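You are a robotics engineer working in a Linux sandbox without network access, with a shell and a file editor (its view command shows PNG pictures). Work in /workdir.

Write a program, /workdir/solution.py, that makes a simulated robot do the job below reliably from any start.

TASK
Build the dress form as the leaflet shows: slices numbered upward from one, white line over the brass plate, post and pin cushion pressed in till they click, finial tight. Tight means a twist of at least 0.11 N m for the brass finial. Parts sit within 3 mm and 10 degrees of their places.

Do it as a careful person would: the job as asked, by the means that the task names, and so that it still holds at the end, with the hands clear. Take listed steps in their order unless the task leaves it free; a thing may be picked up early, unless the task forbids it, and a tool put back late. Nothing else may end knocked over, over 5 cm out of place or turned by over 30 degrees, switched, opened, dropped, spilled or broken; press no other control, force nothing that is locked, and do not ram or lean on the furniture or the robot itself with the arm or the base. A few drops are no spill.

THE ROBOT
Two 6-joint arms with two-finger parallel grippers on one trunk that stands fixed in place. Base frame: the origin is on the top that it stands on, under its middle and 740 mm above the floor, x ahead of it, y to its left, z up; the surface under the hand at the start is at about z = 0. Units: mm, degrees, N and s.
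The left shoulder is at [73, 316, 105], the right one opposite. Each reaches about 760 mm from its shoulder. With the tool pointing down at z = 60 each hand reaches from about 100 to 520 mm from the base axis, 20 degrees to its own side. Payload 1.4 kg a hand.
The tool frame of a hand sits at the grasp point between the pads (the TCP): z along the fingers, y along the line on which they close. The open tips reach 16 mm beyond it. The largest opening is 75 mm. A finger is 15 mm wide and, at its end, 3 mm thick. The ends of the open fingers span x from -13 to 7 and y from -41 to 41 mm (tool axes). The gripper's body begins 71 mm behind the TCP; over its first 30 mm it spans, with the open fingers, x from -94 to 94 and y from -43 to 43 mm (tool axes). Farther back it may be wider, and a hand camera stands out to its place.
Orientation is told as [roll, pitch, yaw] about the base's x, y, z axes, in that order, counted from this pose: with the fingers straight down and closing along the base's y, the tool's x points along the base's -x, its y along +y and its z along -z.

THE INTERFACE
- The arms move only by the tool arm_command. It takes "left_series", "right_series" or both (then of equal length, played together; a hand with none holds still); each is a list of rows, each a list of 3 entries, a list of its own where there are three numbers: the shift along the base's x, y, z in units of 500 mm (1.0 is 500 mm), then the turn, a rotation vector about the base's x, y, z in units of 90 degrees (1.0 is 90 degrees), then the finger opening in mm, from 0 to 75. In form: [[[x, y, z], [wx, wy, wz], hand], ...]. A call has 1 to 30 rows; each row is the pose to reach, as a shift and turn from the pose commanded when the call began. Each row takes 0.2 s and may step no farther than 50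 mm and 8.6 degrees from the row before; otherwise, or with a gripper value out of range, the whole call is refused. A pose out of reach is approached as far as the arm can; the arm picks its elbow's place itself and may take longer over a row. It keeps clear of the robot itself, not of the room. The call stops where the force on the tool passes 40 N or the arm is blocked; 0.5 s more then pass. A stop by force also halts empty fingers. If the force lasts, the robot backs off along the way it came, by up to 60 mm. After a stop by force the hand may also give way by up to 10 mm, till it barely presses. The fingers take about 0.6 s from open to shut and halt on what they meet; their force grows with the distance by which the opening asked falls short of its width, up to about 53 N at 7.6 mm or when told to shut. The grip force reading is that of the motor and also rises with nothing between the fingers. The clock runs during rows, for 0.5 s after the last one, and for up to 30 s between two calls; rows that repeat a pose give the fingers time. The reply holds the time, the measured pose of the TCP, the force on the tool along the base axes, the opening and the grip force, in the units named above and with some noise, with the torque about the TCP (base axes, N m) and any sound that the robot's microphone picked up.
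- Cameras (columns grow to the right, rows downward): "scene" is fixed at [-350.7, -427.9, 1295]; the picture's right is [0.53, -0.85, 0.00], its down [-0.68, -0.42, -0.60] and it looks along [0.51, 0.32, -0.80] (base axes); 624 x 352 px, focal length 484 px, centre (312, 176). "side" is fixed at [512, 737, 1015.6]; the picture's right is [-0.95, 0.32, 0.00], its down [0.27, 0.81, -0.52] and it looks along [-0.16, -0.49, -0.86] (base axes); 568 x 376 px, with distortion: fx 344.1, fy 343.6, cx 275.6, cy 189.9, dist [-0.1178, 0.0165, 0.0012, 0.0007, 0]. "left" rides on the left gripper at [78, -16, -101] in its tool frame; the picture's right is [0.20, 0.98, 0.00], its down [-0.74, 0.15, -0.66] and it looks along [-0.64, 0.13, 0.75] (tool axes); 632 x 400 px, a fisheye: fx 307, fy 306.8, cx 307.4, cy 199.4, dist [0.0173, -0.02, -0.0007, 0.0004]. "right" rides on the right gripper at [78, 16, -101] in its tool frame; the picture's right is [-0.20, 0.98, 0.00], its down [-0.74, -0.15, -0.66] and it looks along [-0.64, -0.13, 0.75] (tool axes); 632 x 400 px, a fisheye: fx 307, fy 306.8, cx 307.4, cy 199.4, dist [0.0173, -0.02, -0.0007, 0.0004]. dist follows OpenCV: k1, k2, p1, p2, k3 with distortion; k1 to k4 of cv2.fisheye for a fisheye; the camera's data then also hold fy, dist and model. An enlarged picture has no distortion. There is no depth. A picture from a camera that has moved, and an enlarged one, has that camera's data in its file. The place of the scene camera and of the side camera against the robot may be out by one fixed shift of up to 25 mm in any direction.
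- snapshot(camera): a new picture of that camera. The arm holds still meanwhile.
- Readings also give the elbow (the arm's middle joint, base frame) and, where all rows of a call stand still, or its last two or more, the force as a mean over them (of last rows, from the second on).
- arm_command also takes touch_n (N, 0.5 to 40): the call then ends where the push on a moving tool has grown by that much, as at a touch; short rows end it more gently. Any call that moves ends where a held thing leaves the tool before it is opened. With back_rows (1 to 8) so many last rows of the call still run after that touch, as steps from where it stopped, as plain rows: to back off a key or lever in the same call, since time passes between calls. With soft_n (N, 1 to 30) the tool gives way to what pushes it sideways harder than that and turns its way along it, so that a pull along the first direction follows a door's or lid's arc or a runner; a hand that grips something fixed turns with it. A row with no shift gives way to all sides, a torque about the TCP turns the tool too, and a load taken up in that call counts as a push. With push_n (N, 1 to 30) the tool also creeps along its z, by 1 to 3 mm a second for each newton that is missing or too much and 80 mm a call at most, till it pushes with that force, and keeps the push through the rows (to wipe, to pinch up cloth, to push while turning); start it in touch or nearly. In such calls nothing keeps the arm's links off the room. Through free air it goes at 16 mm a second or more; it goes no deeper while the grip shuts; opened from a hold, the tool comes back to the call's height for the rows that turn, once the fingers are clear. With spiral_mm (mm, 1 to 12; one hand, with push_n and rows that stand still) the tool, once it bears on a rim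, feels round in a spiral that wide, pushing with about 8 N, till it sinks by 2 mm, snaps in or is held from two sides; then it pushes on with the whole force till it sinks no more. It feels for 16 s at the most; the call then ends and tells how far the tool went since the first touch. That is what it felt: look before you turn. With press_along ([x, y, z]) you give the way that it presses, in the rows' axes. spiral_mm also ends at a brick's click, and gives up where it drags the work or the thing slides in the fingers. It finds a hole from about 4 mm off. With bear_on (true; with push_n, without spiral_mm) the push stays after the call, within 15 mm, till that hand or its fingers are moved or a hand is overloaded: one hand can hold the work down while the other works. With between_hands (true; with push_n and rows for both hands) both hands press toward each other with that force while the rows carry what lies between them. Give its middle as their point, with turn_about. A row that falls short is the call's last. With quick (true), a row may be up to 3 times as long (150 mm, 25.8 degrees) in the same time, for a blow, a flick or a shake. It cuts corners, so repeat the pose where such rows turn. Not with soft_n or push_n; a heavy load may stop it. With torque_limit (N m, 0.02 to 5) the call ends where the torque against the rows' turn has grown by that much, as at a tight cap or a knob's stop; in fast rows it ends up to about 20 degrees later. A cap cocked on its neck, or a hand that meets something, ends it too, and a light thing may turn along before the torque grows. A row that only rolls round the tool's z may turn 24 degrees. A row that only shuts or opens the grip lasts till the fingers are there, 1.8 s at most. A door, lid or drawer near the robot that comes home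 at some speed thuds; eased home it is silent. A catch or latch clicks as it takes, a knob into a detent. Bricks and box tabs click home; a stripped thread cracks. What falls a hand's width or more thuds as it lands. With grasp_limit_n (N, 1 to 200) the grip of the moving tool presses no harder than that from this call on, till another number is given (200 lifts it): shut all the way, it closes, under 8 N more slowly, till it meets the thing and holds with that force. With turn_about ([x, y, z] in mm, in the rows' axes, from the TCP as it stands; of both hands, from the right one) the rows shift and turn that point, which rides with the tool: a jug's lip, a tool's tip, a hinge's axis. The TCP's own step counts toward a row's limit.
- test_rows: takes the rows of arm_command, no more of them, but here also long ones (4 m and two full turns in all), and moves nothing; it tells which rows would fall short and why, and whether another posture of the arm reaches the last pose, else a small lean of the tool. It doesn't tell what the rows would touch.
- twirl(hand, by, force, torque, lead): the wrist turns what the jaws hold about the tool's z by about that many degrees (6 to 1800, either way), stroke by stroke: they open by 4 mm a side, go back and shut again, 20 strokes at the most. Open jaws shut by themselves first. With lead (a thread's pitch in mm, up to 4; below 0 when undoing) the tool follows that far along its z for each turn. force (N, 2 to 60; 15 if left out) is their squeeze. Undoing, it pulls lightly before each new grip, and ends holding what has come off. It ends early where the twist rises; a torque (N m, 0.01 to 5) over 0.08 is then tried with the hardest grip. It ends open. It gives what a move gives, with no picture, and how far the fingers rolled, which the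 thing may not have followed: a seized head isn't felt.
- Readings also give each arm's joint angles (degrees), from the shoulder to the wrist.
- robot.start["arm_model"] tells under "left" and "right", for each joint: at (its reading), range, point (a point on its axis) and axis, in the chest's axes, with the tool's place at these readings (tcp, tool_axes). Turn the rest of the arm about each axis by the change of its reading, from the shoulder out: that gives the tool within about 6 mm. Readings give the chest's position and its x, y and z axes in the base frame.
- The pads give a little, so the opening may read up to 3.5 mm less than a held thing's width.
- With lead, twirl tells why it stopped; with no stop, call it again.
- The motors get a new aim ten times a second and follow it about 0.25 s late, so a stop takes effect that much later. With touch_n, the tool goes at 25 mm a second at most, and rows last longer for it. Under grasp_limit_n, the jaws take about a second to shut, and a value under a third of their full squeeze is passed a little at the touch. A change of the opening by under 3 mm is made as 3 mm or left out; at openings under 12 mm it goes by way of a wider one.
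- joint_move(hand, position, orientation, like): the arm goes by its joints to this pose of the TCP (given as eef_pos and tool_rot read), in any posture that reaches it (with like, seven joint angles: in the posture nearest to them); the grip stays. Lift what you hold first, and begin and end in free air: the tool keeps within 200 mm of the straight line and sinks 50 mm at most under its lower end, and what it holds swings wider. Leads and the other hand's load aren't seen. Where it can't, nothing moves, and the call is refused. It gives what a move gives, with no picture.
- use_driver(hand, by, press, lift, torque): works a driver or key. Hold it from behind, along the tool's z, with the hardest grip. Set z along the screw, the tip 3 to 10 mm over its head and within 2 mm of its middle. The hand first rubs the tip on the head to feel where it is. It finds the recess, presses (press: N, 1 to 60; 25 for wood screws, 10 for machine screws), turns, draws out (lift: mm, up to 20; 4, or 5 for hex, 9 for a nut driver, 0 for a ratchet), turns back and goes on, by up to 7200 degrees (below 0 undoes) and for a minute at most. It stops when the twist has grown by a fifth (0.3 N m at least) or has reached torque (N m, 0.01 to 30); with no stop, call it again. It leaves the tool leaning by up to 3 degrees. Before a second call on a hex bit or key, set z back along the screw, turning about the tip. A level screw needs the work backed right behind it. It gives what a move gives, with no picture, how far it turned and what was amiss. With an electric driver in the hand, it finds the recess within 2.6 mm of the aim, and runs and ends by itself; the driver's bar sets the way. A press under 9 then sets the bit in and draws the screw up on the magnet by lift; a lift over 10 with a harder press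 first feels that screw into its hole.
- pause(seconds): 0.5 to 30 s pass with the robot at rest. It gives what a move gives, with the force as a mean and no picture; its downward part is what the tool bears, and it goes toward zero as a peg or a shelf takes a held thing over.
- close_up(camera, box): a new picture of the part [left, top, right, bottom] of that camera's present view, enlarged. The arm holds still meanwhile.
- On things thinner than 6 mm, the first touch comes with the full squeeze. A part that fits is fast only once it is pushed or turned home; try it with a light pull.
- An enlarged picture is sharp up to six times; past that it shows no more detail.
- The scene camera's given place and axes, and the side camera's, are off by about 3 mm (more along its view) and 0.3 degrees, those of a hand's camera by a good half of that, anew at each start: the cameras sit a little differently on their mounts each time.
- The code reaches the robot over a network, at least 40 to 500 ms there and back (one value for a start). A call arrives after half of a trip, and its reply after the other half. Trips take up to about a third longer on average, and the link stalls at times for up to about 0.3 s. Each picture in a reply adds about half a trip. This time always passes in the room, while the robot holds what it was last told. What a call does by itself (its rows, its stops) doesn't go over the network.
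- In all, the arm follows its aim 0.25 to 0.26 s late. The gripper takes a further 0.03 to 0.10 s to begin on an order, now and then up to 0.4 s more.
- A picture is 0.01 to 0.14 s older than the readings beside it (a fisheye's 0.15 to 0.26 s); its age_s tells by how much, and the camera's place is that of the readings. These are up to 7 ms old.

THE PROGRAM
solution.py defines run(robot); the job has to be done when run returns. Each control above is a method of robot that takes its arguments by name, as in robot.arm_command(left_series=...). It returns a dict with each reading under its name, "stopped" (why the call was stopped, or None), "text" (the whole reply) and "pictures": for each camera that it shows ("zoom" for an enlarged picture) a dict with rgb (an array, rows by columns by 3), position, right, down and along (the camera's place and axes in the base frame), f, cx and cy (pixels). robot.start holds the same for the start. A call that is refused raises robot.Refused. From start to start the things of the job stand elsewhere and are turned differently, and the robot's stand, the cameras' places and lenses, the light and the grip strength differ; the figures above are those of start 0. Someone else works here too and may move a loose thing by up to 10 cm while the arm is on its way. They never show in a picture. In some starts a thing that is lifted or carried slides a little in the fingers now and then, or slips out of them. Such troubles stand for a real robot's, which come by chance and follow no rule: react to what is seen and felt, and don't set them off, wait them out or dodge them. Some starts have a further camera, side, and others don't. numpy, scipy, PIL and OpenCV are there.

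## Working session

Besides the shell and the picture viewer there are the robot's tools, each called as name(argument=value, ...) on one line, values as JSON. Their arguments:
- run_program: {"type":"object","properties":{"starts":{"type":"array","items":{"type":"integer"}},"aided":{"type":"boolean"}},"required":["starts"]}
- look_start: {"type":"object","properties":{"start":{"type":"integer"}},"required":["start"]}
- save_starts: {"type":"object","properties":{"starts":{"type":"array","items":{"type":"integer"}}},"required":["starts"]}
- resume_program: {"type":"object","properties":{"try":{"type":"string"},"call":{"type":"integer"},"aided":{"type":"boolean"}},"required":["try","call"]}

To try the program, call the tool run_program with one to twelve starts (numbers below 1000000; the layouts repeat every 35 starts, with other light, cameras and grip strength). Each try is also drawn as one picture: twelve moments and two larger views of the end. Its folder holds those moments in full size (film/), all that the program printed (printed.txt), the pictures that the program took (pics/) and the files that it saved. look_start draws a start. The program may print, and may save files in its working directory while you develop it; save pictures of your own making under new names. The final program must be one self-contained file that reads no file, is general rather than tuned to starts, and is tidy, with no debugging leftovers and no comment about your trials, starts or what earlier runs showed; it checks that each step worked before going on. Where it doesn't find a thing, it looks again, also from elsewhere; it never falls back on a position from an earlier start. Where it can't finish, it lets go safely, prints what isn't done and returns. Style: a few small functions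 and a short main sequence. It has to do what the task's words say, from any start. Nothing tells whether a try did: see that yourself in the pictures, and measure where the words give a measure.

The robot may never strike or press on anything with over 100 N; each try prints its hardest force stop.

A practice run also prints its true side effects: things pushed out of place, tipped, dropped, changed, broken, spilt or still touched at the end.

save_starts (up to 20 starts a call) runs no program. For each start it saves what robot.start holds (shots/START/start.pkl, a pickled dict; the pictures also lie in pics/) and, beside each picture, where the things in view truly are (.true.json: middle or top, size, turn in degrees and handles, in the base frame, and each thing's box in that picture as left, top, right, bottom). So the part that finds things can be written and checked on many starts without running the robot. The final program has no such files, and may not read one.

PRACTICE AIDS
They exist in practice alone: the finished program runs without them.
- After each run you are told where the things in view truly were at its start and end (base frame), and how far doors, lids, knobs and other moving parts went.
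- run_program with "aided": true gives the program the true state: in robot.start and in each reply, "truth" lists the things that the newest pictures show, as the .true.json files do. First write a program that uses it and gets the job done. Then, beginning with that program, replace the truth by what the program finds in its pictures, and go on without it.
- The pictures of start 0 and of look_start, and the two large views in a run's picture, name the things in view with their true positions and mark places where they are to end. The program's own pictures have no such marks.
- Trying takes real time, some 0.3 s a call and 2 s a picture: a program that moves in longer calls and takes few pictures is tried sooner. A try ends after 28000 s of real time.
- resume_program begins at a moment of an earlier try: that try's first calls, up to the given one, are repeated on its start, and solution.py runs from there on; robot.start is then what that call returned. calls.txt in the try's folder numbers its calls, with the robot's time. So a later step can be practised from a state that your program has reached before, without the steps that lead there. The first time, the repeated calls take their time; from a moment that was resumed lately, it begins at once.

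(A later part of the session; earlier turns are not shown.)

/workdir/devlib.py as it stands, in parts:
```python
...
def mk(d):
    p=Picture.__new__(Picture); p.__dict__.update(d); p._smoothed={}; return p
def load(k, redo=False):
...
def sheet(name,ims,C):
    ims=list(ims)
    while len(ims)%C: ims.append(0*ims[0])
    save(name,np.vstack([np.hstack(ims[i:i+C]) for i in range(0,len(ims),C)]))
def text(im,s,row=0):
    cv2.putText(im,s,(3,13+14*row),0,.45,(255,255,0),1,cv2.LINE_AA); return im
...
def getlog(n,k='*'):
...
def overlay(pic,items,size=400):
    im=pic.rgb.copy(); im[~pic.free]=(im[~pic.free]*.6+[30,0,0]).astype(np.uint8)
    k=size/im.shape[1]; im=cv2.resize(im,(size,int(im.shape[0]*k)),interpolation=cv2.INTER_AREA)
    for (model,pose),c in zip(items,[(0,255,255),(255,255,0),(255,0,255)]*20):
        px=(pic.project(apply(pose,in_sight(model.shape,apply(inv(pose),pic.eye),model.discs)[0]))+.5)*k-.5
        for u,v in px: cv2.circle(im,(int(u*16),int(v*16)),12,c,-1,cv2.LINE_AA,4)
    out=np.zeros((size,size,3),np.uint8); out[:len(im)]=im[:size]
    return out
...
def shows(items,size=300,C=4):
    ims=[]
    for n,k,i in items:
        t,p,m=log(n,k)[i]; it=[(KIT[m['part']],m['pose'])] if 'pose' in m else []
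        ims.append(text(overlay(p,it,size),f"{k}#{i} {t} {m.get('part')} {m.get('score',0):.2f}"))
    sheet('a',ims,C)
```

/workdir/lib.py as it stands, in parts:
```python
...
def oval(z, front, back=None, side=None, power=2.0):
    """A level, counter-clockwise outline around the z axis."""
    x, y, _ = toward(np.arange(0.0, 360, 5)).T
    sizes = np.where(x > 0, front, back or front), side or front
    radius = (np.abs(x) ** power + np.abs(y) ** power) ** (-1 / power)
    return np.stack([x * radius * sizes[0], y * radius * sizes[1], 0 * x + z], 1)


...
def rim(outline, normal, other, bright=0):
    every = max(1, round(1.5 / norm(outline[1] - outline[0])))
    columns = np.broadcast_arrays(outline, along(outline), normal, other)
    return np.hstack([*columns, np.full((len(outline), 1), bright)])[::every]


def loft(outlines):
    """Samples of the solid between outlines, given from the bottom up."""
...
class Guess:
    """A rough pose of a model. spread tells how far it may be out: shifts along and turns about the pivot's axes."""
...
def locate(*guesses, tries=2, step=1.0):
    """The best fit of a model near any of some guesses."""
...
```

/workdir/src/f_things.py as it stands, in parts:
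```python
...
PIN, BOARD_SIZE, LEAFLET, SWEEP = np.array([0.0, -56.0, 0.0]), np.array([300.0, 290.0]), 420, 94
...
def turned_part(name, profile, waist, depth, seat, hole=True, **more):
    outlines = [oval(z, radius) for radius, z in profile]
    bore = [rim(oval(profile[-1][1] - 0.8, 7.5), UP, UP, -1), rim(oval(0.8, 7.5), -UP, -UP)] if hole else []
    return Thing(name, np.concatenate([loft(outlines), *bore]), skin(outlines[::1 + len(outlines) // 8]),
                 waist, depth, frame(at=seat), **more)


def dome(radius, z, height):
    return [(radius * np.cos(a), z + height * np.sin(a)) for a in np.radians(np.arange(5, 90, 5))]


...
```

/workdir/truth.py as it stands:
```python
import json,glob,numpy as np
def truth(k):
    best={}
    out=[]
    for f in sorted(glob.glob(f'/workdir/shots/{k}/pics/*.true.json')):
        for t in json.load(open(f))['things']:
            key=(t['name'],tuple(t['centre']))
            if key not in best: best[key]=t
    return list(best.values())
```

```bash
cd /workdir && cat src/c_arm.py src/g_bench.py src/h_view.py
```

```text
# ---------------------------------------------------------------- one arm

OFFSET, SAG, MOUNT_TURN, MOUNT_SHIFT, FOOT_SHIFT = slice(0, 6), 6, slice(7, 10), slice(10, 13), slice(13, 16)
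ERROR_SPREAD = np.array([1.5, 1.5, 1.5, 4, 4, 4, 0.3, 0.2, 0.2, 0.2, 1.5, 1.5, 2.0, 6, 4, 4])


class Arm:
    """One arm: its readings, its calibration and its elementary moves.

    Poses going in and out are true poses; the calibration turns them into readings and back.
    """

    def __init__(self, robot, name):
        self.robot, self.name, self.reply = robot, name, robot.start
        self.foot = np.array([*robot.start["arm_model"][name]["point"][0][:2], 0.0])
        self.side = np.sign(self.foot[1])
        self.errors, self.stand = np.zeros(len(ERROR_SPREAD)), frame()
        self.aim, self.lead, self.gap, self.load, self.held = self.joints, np.zeros(6), 75.0, None, None
        self.fisheye = Picture(robot.start["pictures"][name], name, None, None, self.gap)
        self.given_mount = self.fisheye.mount = inv(self.reading) @ self.fisheye.read_pose
        self.sounds = ""

    def value(self, key):
        return np.array(self.reply[f"{self.name}_{key}"], float)

    @property
    def reading(self):
        axes = Rotation.from_euler("xyz", self.value("tool_rot"), degrees=True).as_matrix()
        return frame(axes @ DOWN, self.value("eef_pos"))

    @property
    def empty(self):
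        return self.value("finger_gap") < 3

    @property
    def clicked(self):
        return "snap" in self.sounds or "click" in self.sounds

    def read_joints(self, reading):
        return solve_joints(reading, self.foot)

    @property
    def joints(self):
        yaw, lift, _, bend, pitch, swing, spin = self.value("joint angles")
        q = self.read_joints(self.reading)
        told = np.array([-self.side * yaw, lift, bend, pitch, self.side * (swing - 90), self.side * spin])
        return q if np.abs(q - told).max() < 1 else told

    def slack(self, q, errors=None):
        """True joint angles less the read ones."""
        errors = self.errors if errors is None else errors
        reach = np.sin(np.radians(q[..., 1])) + 0.6 * np.sin(np.radians(q[..., 1] + q[..., 2] - FOREARM_BEND))
        return errors[OFFSET] + errors[SAG] * reach[..., None] * np.eye(6)[1]

    def true_pose(self, q, errors=None):
        errors = self.errors if errors is None else errors
        return self.stand @ links(q + self.slack(q, errors), self.foot + errors[FOOT_SHIFT])[-1]

    def mount(self, errors=None):
        errors = self.errors if errors is None else errors
        return self.given_mount @ frame(rot(errors[MOUNT_TURN]), errors[MOUNT_SHIFT])

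    @property
    def pose(self):
        return self.true_pose(self.joints)

    def joints_for(self, pose, margin=2.0):
        """Joint readings at which the tool truly has this pose; nan where there are none."""
        q = solve_joints(inv(self.stand) @ pose, self.foot + self.errors[FOOT_SHIFT])
        q = q - self.slack(q)
        inside = leeway(q).min(-1) > margin
        return np.where(inside[..., None], q, np.nan)

    def reaches(self, poses, margin=2.0):
        return bool(np.isfinite(self.joints_for(np.asarray(poses), margin)).all())

    def play(self, joints, rest=0, **options):
        """Commands a series of joint readings, as far as there are any. Returns why it was stopped, or None.

        Each joint is told to go a little farther, by as much as its friction holds it back.
        """
        within = np.logical_and.accumulate(np.isfinite(joints).all(1))
        series = [self.aim + self.lead]
        for q in joints[within]:
            self.aim, self.lead = q, np.clip(self.lead + 4 * (q - self.aim), -JOINT_LAG, JOINT_LAG)
            series.append(self.aim + self.lead)
        stopped = self.command(links(series + series[-1:] * rest, self.foot)[-1], **options)
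        if self.load and self.gap == 0 and (self.empty or "left the tool" in str(stopped)):
            raise Failed(f"the {self.load.name} slipped out of the fingers")
        return stopped or (None if within.all() else "out of reach")

    def command(self, readings, **options):
        """Moves the tool from the first of these poses through the others."""
        readings = [readings[0]] + [pose for a, b in zip(readings, readings[1:]) for pose in between(a, b, 48, 8.3)]
        while len(readings) > 1:
            origin, size = readings[0], 1
            while size < min(30, len(readings) - 1) and apart(readings[size + 1], origin)[1] < 150:
                size += 1
            rows = [[((pose[:3, 3] - origin[:3, 3]) / 500).tolist(),
                     (rotvec(pose @ inv(origin)) / 90).tolist(), float(self.gap)] for pose in readings[1:size + 1]]
            self.reply = self.robot.arm_command(**{f"{self.name}_series": rows}, **options)
            self.sounds += " ".join(line for line in self.reply["text"].splitlines() if line.startswith("heard"))
            if self.reply["stopped"]:
                self.aim, self.lead = self.joints, np.zeros(6)
                return self.reply["stopped"]
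            if short := re.search(r"out of reach.*?row (\d+)", self.reply["text"]):
                reached = self.read_joints(readings[int(short[1]) - 1])
                self.aim = reached - self.lead if np.isfinite(reached).all() else self.joints
                return "out of reach"
            readings = readings[size:]
        return None

    @property
    def goal(self):
        """The true pose that was last commanded."""
        return self.true_pose(self.aim)

    def reckon(self):
        """Counts further moves from where the arm is, not from where it was told to be."""
        self.aim = self.joints

    def follow(self, poses, rest=0, **options):
        return self.play(self.joints_for(np.array(poses), margin=-1), rest, **options)

    def line(self, pose, step=15.0, rest=0, **options):
        """Moves straight to a pose."""
        return self.follow(between(self.goal, pose, step), rest, **options)

    def settle(self, pose, within=0.7, tries=6):
        """Comes to rest at a nearby pose in free air; the last bit is made up by halves, as the joints jitter."""
        for _ in range(tries):
            distance, angle = apart(self.pose, pose)
            if distance < within and angle < within:
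                break
            self.reckon()
            if distance < 3.5 and self.reaches(pose, -1):
                self.aim = (self.aim + self.joints_for(pose, -1)) / 2
            self.line(pose, rest=1)
        self.reckon()

    def grip(self, gap, force=200):
        self.gap = gap
        self.play(self.aim[None], rest=1, grasp_limit_n=force)
        return float(self.value("finger_gap"))

    def press(self, origin, force):
        """Sets the soft joints off from a posture so that the tool pushes down with a force and nothing else."""
        slopes = (links(origin + 0.01 * np.eye(6), self.foot)[-1][:, 2, 3] - links(origin, self.foot)[-1][2, 3]) / 0.01
        goal = origin - force * slopes * np.degrees(1e-3) / JOINT_STIFFNESS
        return self.play(joint_steps(self.aim, goal, 1.0), rest=1)

    def place_camera(self, picture):
        read = links(picture.joints, self.foot)[-1]
        picture.pose = self.true_pose(picture.joints) @ self.mount() @ inv(read @ self.given_mount) @ picture.read_pose
        picture.mount = inv(self.true_pose(picture.joints)) @ picture.pose
        return picture

    def picture(self, data):
        return self.place_camera(Picture(data, self.name, self.joints, None, float(self.value("finger_gap"))))

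    def snapshot(self):
        return self.picture(self.robot.snapshot(camera=self.name)["pictures"][self.name])

    def close_up(self, point, radius):
        """An enlarged picture of what lies within a radius of a point."""
        local = apply(inv(self.pose @ self.mount()), point)
        height, width = self.fisheye.rgb.shape[:2]
        half = np.clip(self.fisheye.focal[0] * radius / norm(local), 53, 150)
        u, v = np.clip(self.fisheye.pixels(local), half, [width - half, height - half])
        corners = [int(u - half), int(v - half), int(u + half), int(v + half)]
        return self.picture(self.robot.close_up(camera=self.name, box=corners)["pictures"]["zoom"])

    def hand_solids(self, gap):
        """The hand's convex pieces, in the tool frame."""
        camera = apply(self.mount(), box((-12, 12), (-12, 12), (-24, 0)))
        stalk = np.array([box((-20, -10), (-5, 5), (-140, -130))[0], (camera[:, :, 0] + camera.mean((0, 1, 2))) / 2])
        return finger_solids(gap) + [PALM, MOTOR, camera, stalk]

    def hand_points(self, gap):
        """Points on the hand, in the tool frame."""
        return np.concatenate([filled(solid, 15 if solid is MOTOR else 9) for solid in self.hand_solids(gap)])

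    def body(self, q, hand):
        """Points on the arm and on the hand for rows of joint readings, and whether the hand spares its own arm."""
        shoulder, elbow, end, _, pose = self.stand @ links(q + self.slack(q), self.foot + self.errors[FOOT_SHIFT])
        hand = apply(pose, hand)
        beside = apply(inv(shoulder), hand)
        beside[..., 2] -= np.clip(beside[..., 2], 0, UPPER_ARM)
        post = hand - self.foot - UP * np.clip(hand[..., 2:], 0, SHOULDER[2])
        points = [apply(shoulder, UPPER_POINTS), apply(elbow, FORE_POINTS), apply(end, WRIST_POINTS), hand]
        return np.concatenate(points, -2), np.minimum(norm(beside), norm(post)).min(-1) > 59

    def points_at(self, q):
        return self.body(q[None], self.hand_points(75.0))[0][0]

    @property
    def points(self):
        return self.points_at(self.joints)

    @property
    def hulls(self):
        return [apply(self.pose, filled(solid, 20)) for solid in self.hand_solids(float(self.value("finger_gap")))]


UPPER_POINTS = filled(box((-32, 32), (-32, 32), (90, 300)), 22)
FORE_POINTS = filled(box((-55, 45), (-32, 32), (0, 280)), 22)
WRIST_POINTS = filled(box((-30, 85), (-32, 32), (-105, 0)), 22)


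# ---------------------------------------------------------------- free space

class Ground:
    """Heights of everything on the table, on a grid; the arms keep above it."""

    CELL, CORNER, SHAPE = 2.0, np.array([-120.0, -900.0]), (480, 1050)
    PLACES = np.moveaxis(np.indices(SHAPE), 0, -1) * CELL + CORNER

    def __init__(self, heights=None):
        self.heights = np.zeros(self.SHAPE, np.float32) if heights is None else heights.astype(np.float32)

    @classmethod
    def cells(cls, points):
        index = np.rint((np.asarray(points)[..., :2] - cls.CORNER) / cls.CELL).astype(int)
        return np.clip(index[..., 0], 0, cls.SHAPE[0] - 1), np.clip(index[..., 1], 0, cls.SHAPE[1] - 1)

    @classmethod
    def distances(cls, mask):
        """The distance from the nearest cell of a mask, in the place of heights."""
        return cls(cv2.distanceTransform((~mask).astype(np.uint8), cv2.DIST_L2, 5) * cls.CELL)

    def at(self, points):
        return self.heights[self.cells(points)]

    def with_solid(self, points):
        """The ground with the outline of these points raised to the highest of them."""
        heights, mask = self.heights.copy(), np.zeros(self.SHAPE, np.uint8)
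        cv2.fillConvexPoly(mask, cv2.convexHull(np.stack(self.cells(points)[::-1], -1).astype(np.int32)), 1)
        heights[mask > 0] = np.maximum(heights[mask > 0], np.max(np.asarray(points)[:, 2]))
        return Ground(heights)

    def with_points(self, points, radius):
        heights = np.zeros(self.SHAPE, np.float32)
        np.maximum.at(heights, self.cells(points), points[:, 2])
        return Ground(np.maximum(self.heights, Ground(heights).grown(radius).heights))

    def grown(self, radius, how=cv2.MORPH_DILATE):
        size = 2 * int(round(radius / self.CELL)) + 1
        return Ground(cv2.morphologyEx(self.heights, how, cv2.getStructuringElement(cv2.MORPH_ELLIPSE, (size, size))))

    def opened(self, radius):
        return self.grown(radius, cv2.MORPH_OPEN)

    @property
    def surface(self):
        return np.dstack([self.PLACES, self.heights])


class Room:
    """Tells how far an arm stays from the floor it may graze and from the things it has to avoid."""

    MARGINS = np.array([1.5, 4, 8, 14, 22])

    def __init__(self, arm, floor, things):
        self.arm, self.floor = arm, floor
        grown = np.array([things.grown(margin).heights for margin in self.MARGINS])
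        self.tops = np.where(grown > 0, grown + self.MARGINS[:, None, None], -99).astype(np.float32)

    def margins(self, q, hand):
        """Room above the floor and around things, for rows of joint readings; negative where there is none."""
        points, spared = self.arm.body(q, hand)
        rows, columns = Ground.cells(points)
        free = (points[..., 2] > self.tops[:, rows, columns]).all(-1) & spared
        return (points[..., 2] - self.floor.heights[rows, columns]).min(-1), np.where(free.T, self.MARGINS, -1).max(-1)

    def margin(self, poses, gap, spare=2.0):
        """Room around things for poses of the hand; negative where a pose is barred."""
        q = self.arm.joints_for(np.reshape(poses, (-1, 4, 4)), spare)
        result, hand = np.full(len(q), -1.0), self.arm.hand_points(gap)
        inside = np.flatnonzero(np.isfinite(q[:, 0]))
        for part in np.split(inside, range(100, len(inside), 100)) if len(inside) else []:
            above, around = self.margins(q[part], hand)
            result[part] = np.where(above > -3, around, -1)
        return result.reshape(np.shape(poses)[:-2])


def joint_steps(a, b, size):
    count = int(np.max(np.abs(b - a) * [1.5, 1.3, 1.2, 0.8, 0.7, 0.6]) / size) + 1
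    return a + (b - a) * np.arange(1, count + 1)[:, None] / count


def find_path(start, goal, is_free, rng):
    """Waypoints in joint space between two free postures, by two trees that grow together; or None."""
    def passes(a, b):
        return is_free(joint_steps(a, b, 2.0)).all()

    low = np.minimum(np.minimum(start, goal) - 10, [start[0] - 20, -70, 50, 20, -30, -60])
    high = np.maximum(np.maximum(start, goal) + 10, [start[0] + 20, 30, 150, 84, 30, 60])
    low, high = np.maximum(low, JOINT_LOW + 3), np.minimum(high, JOINT_HIGH - 3)
    trees = [[[start]], [[goal]]]
    path = [start, goal] if passes(start, goal) else None
    for turn in range(1500):
        if path:
            break
        grow, meet = trees[turn % 2], trees[1 - turn % 2]
        wish = rng.uniform(low, high)
        branch = min(grow, key=lambda way: norm(way[-1] - wish))
        step = branch[-1] + (wish - branch[-1]) * min(1, rng.uniform(10, 60) / norm(wish - branch[-1]))
        if passes(branch[-1], step):
            grow.append(branch + [step])
            other = min(meet, key=lambda way: norm(way[-1] - step))
            if passes(step, other[-1]):
                path = (grow[-1] + other[::-1])[::-1 if turn % 2 else 1]
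    for _ in range(30 if path and len(path) > 2 else 0):
        fine = [start] + [q for a, b in zip(path, path[1:]) for q in joint_steps(a, b, 12.0)]
        i, j = sorted(rng.choice(len(fine), 2, replace=False))
        if passes(fine[i], fine[j]):
            path = fine[:i + 1] + fine[j:]
    return path


def row_steps(path, foot):
    """Cuts a joint path into evenly long rows that the arm accepts."""
    fine = np.concatenate([path[:1]] + [joint_steps(a, b, 0.4) for a, b in zip(path, path[1:])])
    poses = links(fine, foot)[-1]
    distance, angle = apart(poses[1:], poses[:-1])
    progress = np.concatenate([[0], np.cumsum(np.maximum(distance / 36, angle / 6.8))])
    count = int(progress[-1]) + 1
    marks = np.concatenate([[0.4], np.arange(1, count), [count - 0.4, count]]) * progress[-1] / count
    return fine[np.minimum(np.searchsorted(progress, marks), len(fine) - 1)]


def travel(room, goal):
    """Moves the room's arm, with what it holds, through free air to a pose."""
    arm = room.arm
    ends = np.array([arm.joints, arm.joints_for(goal)])
    hand, places = arm.hand_points(max(arm.gap, float(arm.value("finger_gap")))), arm.true_pose(ends)
    hand = np.concatenate([hand, apply(arm.held, arm.load.solid)]) if arm.load else hand

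    def clearance(q):
        above, around = room.margins(q, hand)
        return np.minimum(above / 2, around)

    at_ends = clearance(ends)
    if at_ends[1] < 0:
        raise Blocked(f"no room for the {arm.name} arm")

    def is_free(q):
        distance, angle = apart(arm.true_pose(q)[:, None], places)
        needed = (at_ends - [slack, 3] + (distance + 2 * angle) / 6).min(1)
        return clearance(q) >= np.minimum(needed, most)

    for most, slack in ((22, 3), (8, 3), (4, 8), (4, 20)):
        path = find_path(*ends, is_free, np.random.default_rng(0))
        if path:
            arm.reckon()
            stopped = arm.play(row_steps(np.array(path), arm.foot), rest=2)
            if not stopped:
                return
            if stopped != "out of reach":
                raise Failed(f"the {arm.name} arm was stopped on its way: {stopped}")
            arm.line(shifted(arm.pose, 30 * UP), rest=1)
            break
    raise Blocked(f"no free way for the {arm.name} arm")


# ---------------------------------------------------------------- the table

class Bench:
    """What is known of the table: its floor, what stands on it for good, the kit and the arms."""

    def __init__(self, robot):
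        self.arms = [Arm(robot, "left"), Arm(robot, "right")]
        self.base, self.parts = base_plate(), kit()
        self.cushion, self.post, self.finial = self.parts[0], self.parts[1], self.parts[-1]
        self.centre = self.wood = self.sheet = None
        self.pictures, self.rng = [], np.random.default_rng(0)
        self.discord = np.zeros(3)    # from where the watching arm sees the form to where the building arm does
        self.floor = Ground()
        self.fixed = Ground(40 + 2 * np.maximum(0, Ground.PLACES[..., 0] - 480))

    def other(self, arm):
        return self.arms[arm is self.arms[0]]

    def nearest(self, point):
        return min(self.arms, key=lambda arm: norm(point - arm.foot))

    @property
    def builder(self):
        return self.nearest(self.base.pose[:3, 3])

    def footing(self):
        """The floor with the base's plate."""
        return self.floor if self.base.pose is None else self.floor.with_solid(self.base.points)

    def stand(self):
        """Heights of the robot's own stand and of the fixed things."""
        ground = self.fixed.with_points(np.array([[0, 0, 900.0]]), 38).with_points(np.array([[0, 0, 130.0]]), 62)
        for arm in self.arms:
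            ground = ground.with_points(np.array([arm.foot + UP * 110]), 40)
            ground = ground.with_solid(arm.foot + box((-56, 56), (-119, 119), (0, 54)).reshape(-1, 3))
        return ground

    def things(self, *without):
        """The same with the base and the parts that are not in a hand."""
        ground = self.stand()
        if self.base.pose is not None and self.base not in without:
            ground = ground.with_solid(apply(self.base.pose, box((-16, 16), (-16, 16), (0, SOCKET)).reshape(-1, 3)))
        for part in self.parts:
            if part.last_pose is not None and part not in without and all(part is not arm.load for arm in self.arms):
                ground = ground.with_solid(part.points)
        return ground

    def room(self, arm, *without, alone=False, built=False):
        """The free space for an arm; alone leaves the other arm out, built counts the finished form in."""
        other, ground = self.other(arm), self.things(*without)
        if built:
            ground = ground.with_solid(oval(POST + 20, 42) + self.base.pose[:3, 3])
        if not alone:
            ground = ground.with_points(other.points, 16)
        return Room(arm, self.footing(), ground)

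    def move(self, arm, pose):
        """Takes an arm to a pose; the other one makes way where it has to."""
        other = self.other(arm)
        if not arm.reaches(pose):
            raise Failed(f"a pose is out of the {arm.name} arm's reach")
        if self.room(arm).margin(pose, 75.0) < self.room(arm, alone=True).margin(pose, 75.0):
            self.park(other, pose)
        try:
            travel(self.room(arm), pose)
        except Blocked:
            self.park(other, pose)
            travel(self.room(arm), pose)

    def park(self, arm, others_goal=None):
        """Folds an arm back, toward its own side as far as there is room, and clear of where the other one is to go."""
        azimuths, other = arm.side * np.array([15, 0, -15, 30, -30, 50, 70, 90]), self.other(arm)
        poses = np.array([tool(arm.foot + 150 * toward(azimuth) + UP * 190, azimuth, 25) for azimuth in azimuths])
        room = self.room(arm, alone=True).margin(poses, arm.gap)
        if others_goal is not None:
            needed = Ground().with_points(other.points_at(other.joints_for(others_goal)), 16).heights > 0
            room = np.minimum(room, [Ground.distances(needed).at(arm.points_at(q)).min() / 1.5 for q in arm.joints_for(poses)])
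        if apart(arm.pose, poses[room.argmax()])[0] > 15:
            travel(self.room(arm), poses[room.argmax()])

    def set_base(self, pose):
        self.base.pose = pose
        for part in self.parts:
            if part.mounted:
                part.pose = pose @ part.seat


# ---------------------------------------------------------------- looking

def viewpoint(bench, arm, points, dislike):
    """Brings an arm's camera to where it sees some points; dislike rates the way from their middle to the eye."""
    point, body = np.mean(points, 0), bench.other(arm).points
    ways = np.array(list(itertools.product(range(0, 360, 12), range(-10, 51, 10), (170, 220, 280, 350, 430), (22, 38, 52))), float)
    ahead = arm.mount()[:3, 3] + ways[:, 2:3] * rot(-ways[:, 3:] * [0, 1, 0])[..., 2]
    poses = frame(rot(ways[:, :1] * UP) @ rot(-ways[:, 1:2] * [0, 1, 0]) @ DOWN, point) @ frame(at=-ahead)
    poses = np.concatenate([arm.pose[None], poses[np.isfinite(arm.joints_for(poses)[:, 0])]])
    cameras = poses @ arm.mount()
    sights, distances = unit(cameras[:, :3, 3] - point), norm(cameras[:, :3, 3] - point)
    lines = point + (cameras[:, None, :3, 3] - point) * np.linspace(0.1, 1, 30)[:, None]
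    hidden = (bench.stand().at(lines) > lines[..., 2] + 8).any(1) | (unit(body[norm(body - point) > 60][::3] - point) @ sights.T > np.cos(0.2)).any(0)
    unseen = 1 - arm.fisheye.shows(arm.fisheye.pixels(apply(inv(cameras), np.array(points)))).mean(1)
    costs = dislike(sights, distances) + 5 * hidden + 10 * unseen + strain(arm, poses) + 0.6 * (np.arange(len(poses)) > 0)
    room = Room(arm, Ground(bench.footing().heights + 45), bench.things().with_points(body, 25))
    for best in np.array_split(np.argsort(costs), 10):
        best = best[room.margin(poses[best], 75.0) >= 14]
        if len(best):
            arm.grip(75) if arm.gap < 75 else None
            return bench.move(arm, poses[best[0]]) if best[0] else None
    raise Failed(f"no place for the {arm.name} camera")


def around(point, radius):
    """A point and six others beside, over and under it."""
    return point + radius * np.concatenate([np.zeros((1, 3)), np.eye(3), -np.eye(3)])


def free_arm(bench, point):
    """The arm nearest to a point, with the other one out of its way."""
    arm = bench.nearest(point)
    bench.park(bench.other(arm))
    return arm


def look_around(bench, point, reach=150):
    """Searches the table around a point in enlarged pictures from four sides."""
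    arm, pictures = free_arm(bench, point), []

    def dislike(sights, distances):
        alike = sum(np.exp(-norm(sights - unit(picture.eye - point)) / 0.3) for picture in pictures)
        return np.abs(distances - 330) / 100 + 4 * (1 - sights[:, 2]) + 5 * alike

    for _ in range(4):
        viewpoint(bench, arm, around(point, reach / 2) * [1, 1, 0], dislike)
        pictures.append(arm.close_up(point, reach))
        trace("around", pictures[-1], part="base", at=point)
    search = Search(bench, pictures, point, reach)
    known = set(search.found)
    search.take_stock()
    trace("found", point.round(), **{part.name: (round(value, 2), part.middle.round()) for part, value in search.found.items() if part not in known})


def seek(bench, thing):
    """Finds a thing whose pose is unknown: where it may be, and else all over the table."""
    tiles = [bench.centre + (x, y, 0) for x in (-230, -30, 170) for y in range(-500, 501, 200)]
    start, visited = (thing.hints or [bench.centre])[0], []
    while thing.pose is None and (thing.hints or tiles):
        point = (thing.hints or tiles).pop(0 if thing.hints else np.argmin(norm(tiles - start)))
        if all(norm(point - other) > 50 for other in visited):
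            visited.append(point)
            look_around(bench, point)
    if thing.pose is None:
        raise Missing(f"the {thing.name} is nowhere to be seen")
    thing.hints = []


def examine_post(bench):
    """Measures the lying post by its two ends; where it lies high, it has two rests under it."""
    post = bench.post
    arm, ends = free_arm(bench, post.middle), apply(post.pose, np.outer([5, POST - 5], UP))
    viewpoint(bench, arm, np.concatenate([around(end, 25) for end in ends]), lambda sights, distances: distances / 200 + 4 * (1 - sights[:, 2]))
    pictures, middle = [arm.close_up(end, 50) for end in ends], flat(post.middle, heading(post.pose[:3, 2]))
    both_ways = [turned(post.pose, UP * turn, apply(post.pose, UP * SHOULDER_AT / 2)) for turn in (0, 180)]
    fits = [locate(Guess(post, pose, pictures, (12, 3, 3, 1, 1, 1), middle)) for pose in both_ways]
    tip = Thing("tip", post.shape[post.shape[:, 2] > SHOULDER_AT + 3], post.solid)
    scores = [locate(Guess(tip, fit.pose, pictures, (1, 1, 1, 0.1, 0.1, 0.1), frame(at=apply(fit.pose, UP * POST)))).score for fit in fits]
    fit = fits[np.argmax(scores)]
    trace("ends", pictures[0], part="post", pose=fit.pose, score=fit.score, was=post.pose, side=pictures[1])
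    trace("tip", np.round(np.multiply(scores, 100)))
    if fit.score < 0.42 or np.ptp(scores) < 0.1:
        post.lose(post.middle)
        raise Failed("the post is not where it was")
    post.pose = fit.pose
    for place in apply(post.pose, np.outer([50, 208], UP)):
        if place[2] - bench.floor.at(place) > 12:
            rest = box((-7, 7), (-14, 14), (-6, -5)).reshape(-1, 3)
            bench.fixed = bench.fixed.with_solid(apply(flat(place, heading(post.pose[:3, 2])), rest))


def tour(bench, views, middle=None):
    """Pictures from those views that have room and, if its middle is known, are over the work."""
    pictures = []
    for arm in bench.arms:
        for pose in view_poses(arm, views):
            if bench.room(arm, alone=True).margin(pose, arm.gap) > 0 and (middle is None or abs(pose[1, 3] - middle) < 520):
                bench.move(arm, pose)
                pictures.append(arm.snapshot())
        bench.park(arm)
    return pictures


def survey(bench):
    """Calibrates the arms, maps the table and finds the kit."""
    pictures = bench.pictures = bench.pictures + tour(bench, INNER_VIEWS + bench.rng.normal(0, 3 * bool(bench.pictures), (1, 6)))
    points = calibrate(bench.arms, pictures)
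    leaflet = points[(points[:, 2] > 50) & (points[:, 0] > 480)]
    pictures += tour(bench, OUTER_VIEWS, np.median(leaflet[:, 1]) if len(leaflet) else 0)
    map_table(bench, pictures, calibrate(bench.arms, pictures))
    search = Search(bench, pictures, bench.centre, 560)
    search.take_stock()
    trace("stock", np.median(leaflet[:, 1]), **{thing.name: (round(value, 2), thing.middle.round(), round(lean(thing.pose))) for thing, value in search.found.items()})
    lying = [apply(part.pose, np.zeros(3)) for part in search.found if part.number and lean(part.pose) < 4]
    if len(lying) > 6:
        residue = np.array(lying) - bench.floor.at(np.array(lying))[:, None] * UP
        trace("residue", residue[:, 2].round(1))
        level(bench, pictures, residue[np.abs(residue[:, 2] - np.median(residue[:, 2])) < 4])
```

```bash
cd /workdir && export OMP_NUM_THREADS=1 OPENBLAS_NUM_THREADS=1 && cat tr.sh && W=170 ./tr.sh 35 17 'cushion|error' 40 && python3 -c "
from devlib import *
shows([(35,7,7),(35,7,8),(35,7,9),(35,7,24),(35,17,10),(35,17,14)],size=420,C=3)"
```

```text
#!/bin/bash
# tr.sh RUN START FROM_REGEX [N] [exclude regex]
awk "/$3/{p=1} p" /workdir/runs/$1_start$2/trace.txt | grep -Ev "${5:-^sink|^press| side | around }" | sed -E 's/ +/ /g; s/\[ /[/g; s/ t=[0-9.]+//; s/ F\[[^]]*\]//; s/score //; s/array//g' | cut -c1-${W:-150} | head -${4:-40}awk: fatal: cannot open file `/workdir/runs/35_start17/trace.txt' for reading: No such file or directory
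```

View /workdir/v/a.png

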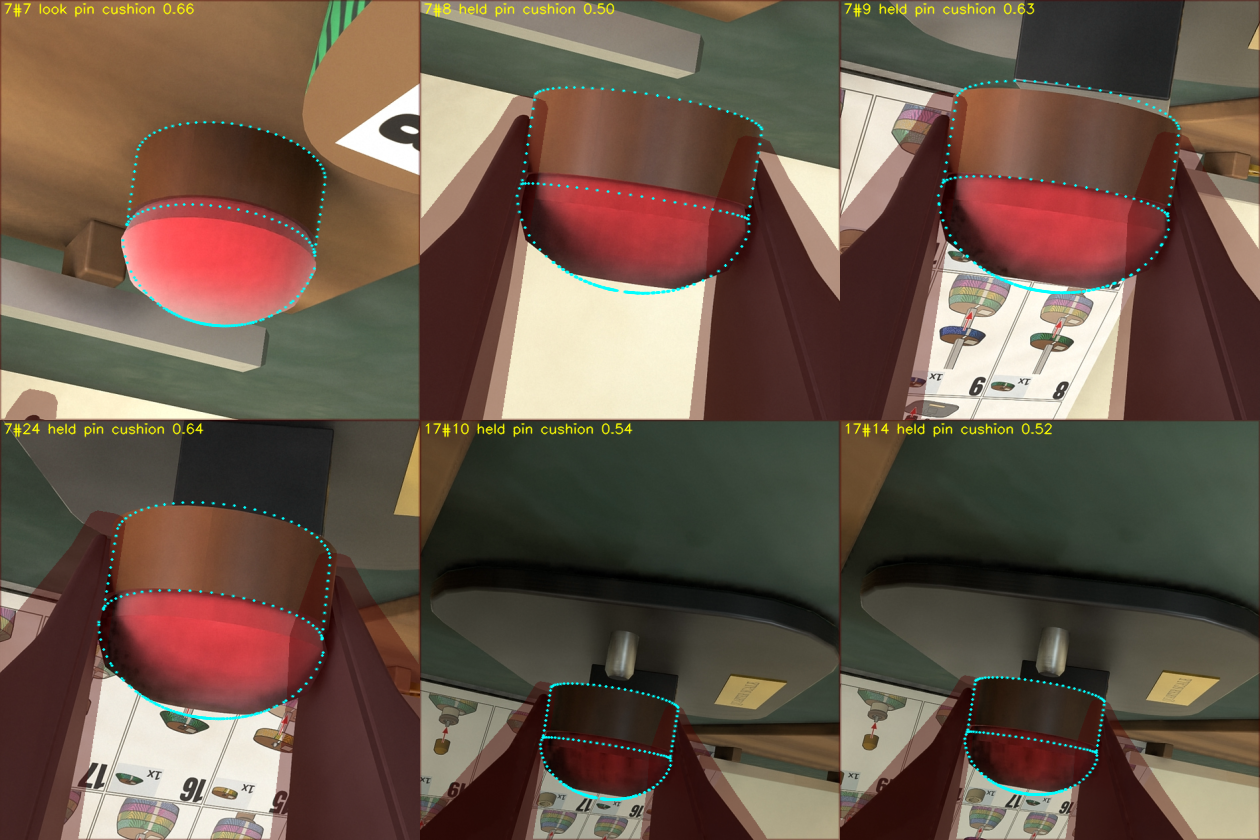

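```bash
cd /workdir && export OMP_NUM_THREADS=1 OPENBLAS_NUM_THREADS=1 && cat > t_cu.py <<'E'
from devlib import *
import copy
P=[]
f='/tmp/cush.pkl'
if os.path.exists(f): P=pickle.load(open(f,'rb'))
else:
    for n,k in [(35,7),(35,17),(35,18),(35,1),(35,3),(35,6),(35,10),(35,11),(33,2),(32,0)]:
        try: L=getlog(n,k)
        except Exception as e: continue
        c=0
        for i,(t,p,m) in enumerate(L):
            if m.get('part')=='pin cushion' and t in('look','held') and m['score']>0.45 and c<4:
                p.free; P.append((n,k,i,t,dict(p.__dict__),m['pose'])); c+=1
        del L
    pickle.dump(P,open(f,'wb'))
P=[(n,k,i,t,mk(d),pose) for n,k,i,t,d,pose in P]
print(len(P))
def model(v):
    r0,h0,r1,h1,H,b=v
    c=turned_part("pin cushion", [(r0, b), (r0, h0), (r1,h0+0.3),*dome(r1, h1, H)], 8, 7, PIN, hole=False)
    c.shape=np.concatenate([loft([oval(z,r) for r,z in [(r0,b),(r0,h0)]]), loft([oval(z,r) for r,z in [(r1,h0),*dome(r1,h1,H)]])[0:]])
    # keep a single boundary rim
    sh=c.shape; isrim=sh[:,3:6].any(1)&(np.abs(sh[:,2]-h0)<0.01)
    c.shape=np.concatenate([sh[~isrim],rim(oval(h0,(r0+r1)/2),oval(0,1),oval(0,1))])
    return c
def ev(v,upd=False):
    m=model(v); S=[]
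    for j,(n,k,i,t,p,pose) in enumerate(P):
        g=Guess(m,pose,[p],(2,2,2,3,3,0.1) if t=='held' else (3,3,2,1,1,.1))
        fit=locate(g,tries=1)
        S.append(fit.score)
        if upd: P[j]=(n,k,i,t,p,fit.pose)
    return np.mean(S),np.array(S)
if __name__=='__main__':
    v=np.array([18,12,18.3,15,13,0.]); best,S=ev(v,True); print(best,S)
    for step in (0.8,0.4,0.2):
        for it in range(2):
            for j in (1,2,3,4):
                for s in (1,-1):
                    while True:
                        w=v.copy(); w[j]+=s*step; e,_=ev(w)
                        if e>best+1e-3: v,best=w,e
                        else: break
            best,S=ev(v,True); print(step,v,best,flush=True)
    print(S)
    m=model(v)
    sheet('a',[text(overlay(p,[(m,pose)],400),f'{k}#{i} {t}') for n,k,i,t,p,pose in P[0:24:4]],3)
E
timeout 560 python3 t_cu.py
```

```text
32
0.648087217416815 [0.72 0.7  0.51 0.57 0.76 0.74 0.85 0.71 0.59 0.63 0.64 0.63 0.72 0.73 0.6  0.72 0.76 0.66 0.74 0.61 0.59 0.69 0.55 0.6  0.69 0.6  0.58 0.49 0.69 0.59 0.55 0.53]
0.8 [18.  14.4 18.3 15.  12.2  0. ] 0.7757130972382413
0.8 [18.  14.4 18.3 15.  12.2  0. ] 0.7824532209514035
0.4 [18.  14.4 18.3 15.4 12.2  0. ] 0.7863936264853215
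0.4 [18.  14.  18.3 15.4 12.2  0. ] 0.79094343773861
0.2 [18.  14.  18.3 15.4 12.2  0. ] 0.7905093037898037
0.2 [18.  14.2 18.3 15.4 12.2  0. ] 0.7940075828435398
[0.71 0.57 0.66 0.59 0.71 0.53 0.64 0.56 0.82 0.9  0.9  0.88 0.81 0.87 0.84 0.9  0.86 0.89 0.88 0.87 0.81 0.92 0.81 0.74 0.86 0.87 0.84 0.79 0.81 0.84 0.87 0.84]
```

```bash
cd /workdir && export OMP_NUM_THREADS=1 OPENBLAS_NUM_THREADS=1 && python3 - <<'E'
from truth import truth
import collections
D=collections.defaultdict(lambda: collections.defaultdict(list))
for k in range(20):
    for t in truth(k):
        if 'slice' in t['name']: continue
        D[t['name']][tuple(round(x) for x in t['size'])].append(k)
for n,d in D.items(): print(n,dict(d))
E
grep -il cushion runs/035_start7/* | head; ls runs/035_start7 | head -20
```

```text
brass collar {(30, 29, 9): [0, 1, 2, 3, 4, 5, 6, 7, 8, 9, 10, 11, 12, 13, 14, 15, 16, 17, 18, 19]}
turned stem {(44, 42, 30): [0, 1, 2, 3, 4, 5, 6, 7, 8, 9, 10, 11, 12, 13, 14, 15, 16, 17, 18, 19]}
linen neck {(28, 27, 18): [0, 1, 2, 3, 4, 5, 6, 7, 8, 9, 10, 11, 12, 13, 14, 15, 16, 17, 18, 19]}
neck ring {(32, 30, 8): [0, 1, 2, 3, 4, 5, 6, 7, 8, 9, 10, 11, 12, 13, 14, 15, 16, 17, 18, 19]}
square post {(10, 10, 258): [17]}
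runs/035_start7/log.pkl
runs/035_start7/printed.txt
runs/035_start7/solution.py
runs/035_start7/trace.txt
calls.txt
ckpt_101_288.4.pkz
ckpt_117_319.3.pkz
ckpt_72_228.8.pkz
ckpt_77_239.2.pkz
film
film.png
log.pkl
pics
printed.txt
solution.py
survey2.pkl
trace.txtgrep: runs/035_start7/film: Is a directory
grep: runs/035_start7/pics: Is a directory
```

View /workdir/v/a.png

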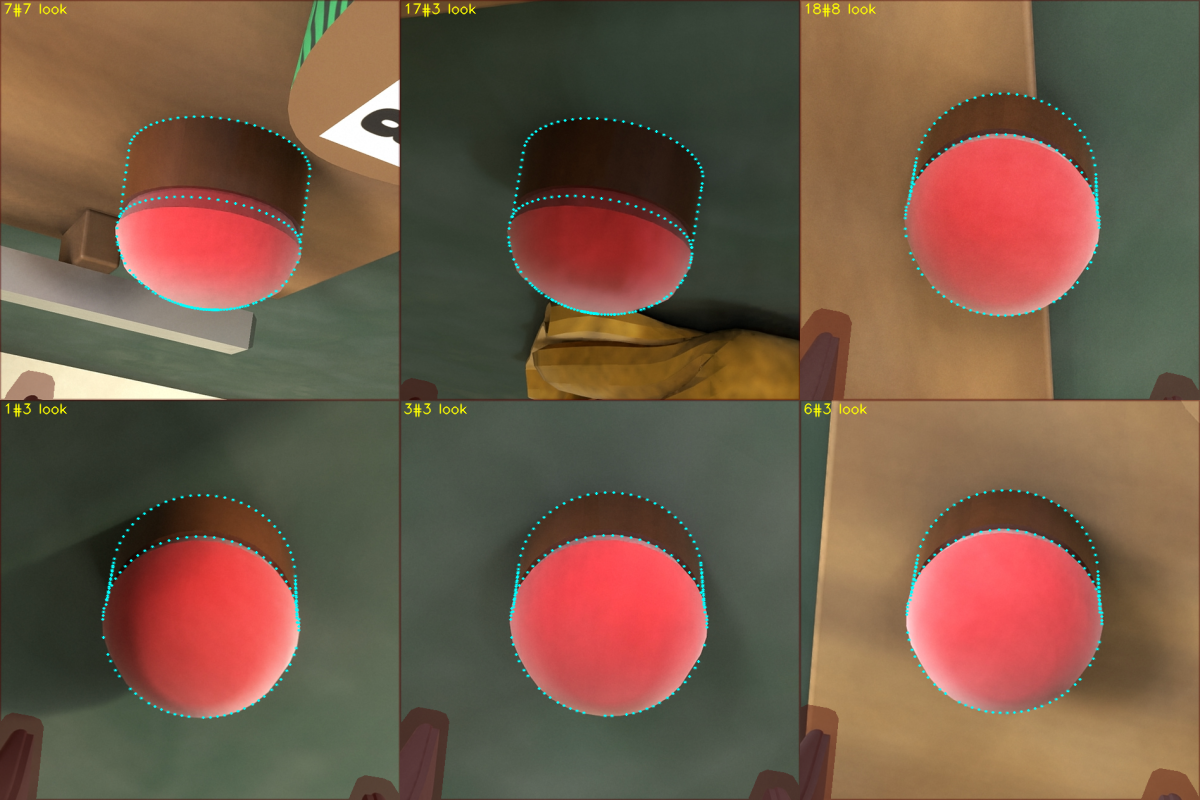

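```bash
cd /workdir && export OMP_NUM_THREADS=1 OPENBLAS_NUM_THREADS=1 && python3 - <<'E'
s=open('t_cu.py').read()
a=s.index('def model'); b=s.index('def ev')
s=s[:a]+'''def model(v):
    r0,h0,r1,h1,H,b=v
    c=turned_part("pin cushion", [(r0, 0), (r0, h0), *dome(r1, h1, H)], 8, 7, PIN, hole=False,discs=[(h1+1,r1-0.1)])
    c.shape=np.concatenate([c.shape,rim(oval(h0,r0),oval(0,1),oval(0,1)),rim(oval(h1+1,r1),oval(0,1),oval(0,1))])
    return c
'''+s[b:]
s=s.replace("[18,12,18.3,15,13,0.]","[18,12,18.6,14.5,13,0.]").replace("(0.8,0.4,0.2)","(0.5,0.25)").replace("(1,2,3,4)","(0,1,2,3,4)")
s=s.replace("P[0:24:4]","[P[j] for j in (0,1,2,5,8,10)]")
open('t_cu.py','w').write(s)
E
timeout 560 python3 t_cu.py
```

```text
32
0.6769049067008253 [0.74 0.66 0.39 0.5  0.76 0.67 0.73 0.64 0.66 0.75 0.71 0.72 0.69 0.72 0.7  0.72 0.68 0.71 0.68 0.69 0.64 0.75 0.66 0.66 0.66 0.77 0.72 0.63 0.65 0.71 0.64 0.63]
0.5 [18.  12.  18.6 14.5 13.   0. ] 0.6695888501173148
0.5 [18.  12.  18.6 14.5 12.   0. ] 0.6814568481466162
0.25 [18.   12.25 18.6  14.75 12.    0.  ] 0.6936373900097159
0.25 [18.   12.5  18.6  14.75 12.    0.  ] 0.6982242932498921
[0.76 0.71 0.55 0.67 0.76 0.66 0.74 0.6  0.61 0.77 0.75 0.77 0.65 0.82 0.71 0.74 0.69 0.77 0.73 0.73 0.61 0.68 0.67 0.66 0.67 0.79 0.77 0.66 0.65 0.74 0.66 0.61]
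```

View /workdir/v/a.png

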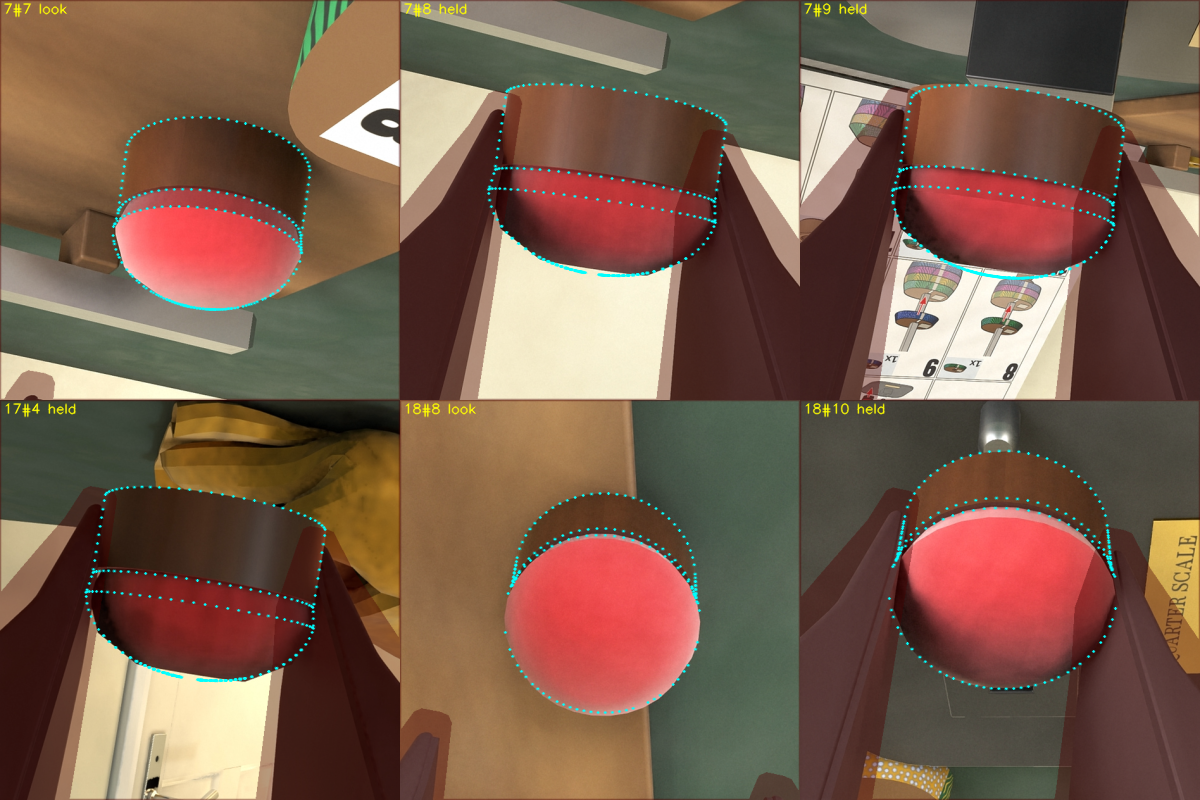

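```bash
cd /workdir && export OMP_NUM_THREADS=1 OPENBLAS_NUM_THREADS=1 && python3 - <<'E'
s=open('t_cu.py').read()
a=s.index('def model'); b=s.index('def ev')
s=s[:a]+'''def model(v):
    rb,h0,r1,h1,H,d=v
    c=turned_part("pin cushion", [(18, 0), (18, h0), *dome(r1, h1, H)], 8, 7, PIN, hole=False,discs=[(h1+1,r1+d)])
    c.shape=np.concatenate([c.shape,rim(oval(h0,rb),oval(0,1),oval(0,1)),rim(oval(h1+1,r1),oval(0,1),oval(0,1))])
    return c
'''+s[b:]
s=s.replace("[18,12,18.6,14.5,13,0.]","[17,12.2,18.4,14.7,12.5,1.]").replace("(0,1,2,3,4)","(0,1,2,3,4,5)")
open('t_cu.py','w').write(s)
E
timeout 560 python3 t_cu.py
```

```text
32
0.752108958396171 [0.79 0.64 0.58 0.58 0.78 0.67 0.75 0.72 0.8  0.82 0.8  0.81 0.77 0.83 0.79 0.77 0.77 0.84 0.8  0.75 0.74 0.85 0.73 0.7  0.79 0.84 0.79 0.67 0.76 0.75 0.72 0.66]
0.5 [17.5 12.2 18.4 14.7 13.   1.5] 0.802070663004607
0.5 [17.5 12.2 18.4 14.7 13.5  1.5] 0.8062770402867419
0.25 [17.5  12.45 18.4  14.95 13.5   1.5 ] 0.8131287021260092
0.25 [17.5  12.45 18.4  14.95 13.5   1.25] 0.8142039651325806
[0.81 0.64 0.72 0.68 0.86 0.62 0.72 0.66 0.86 0.87 0.85 0.88 0.83 0.86 0.83 0.88 0.87 0.87 0.9  0.88 0.83 0.88 0.81 0.74 0.85 0.89 0.82 0.82 0.84 0.82 0.86 0.79]
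```

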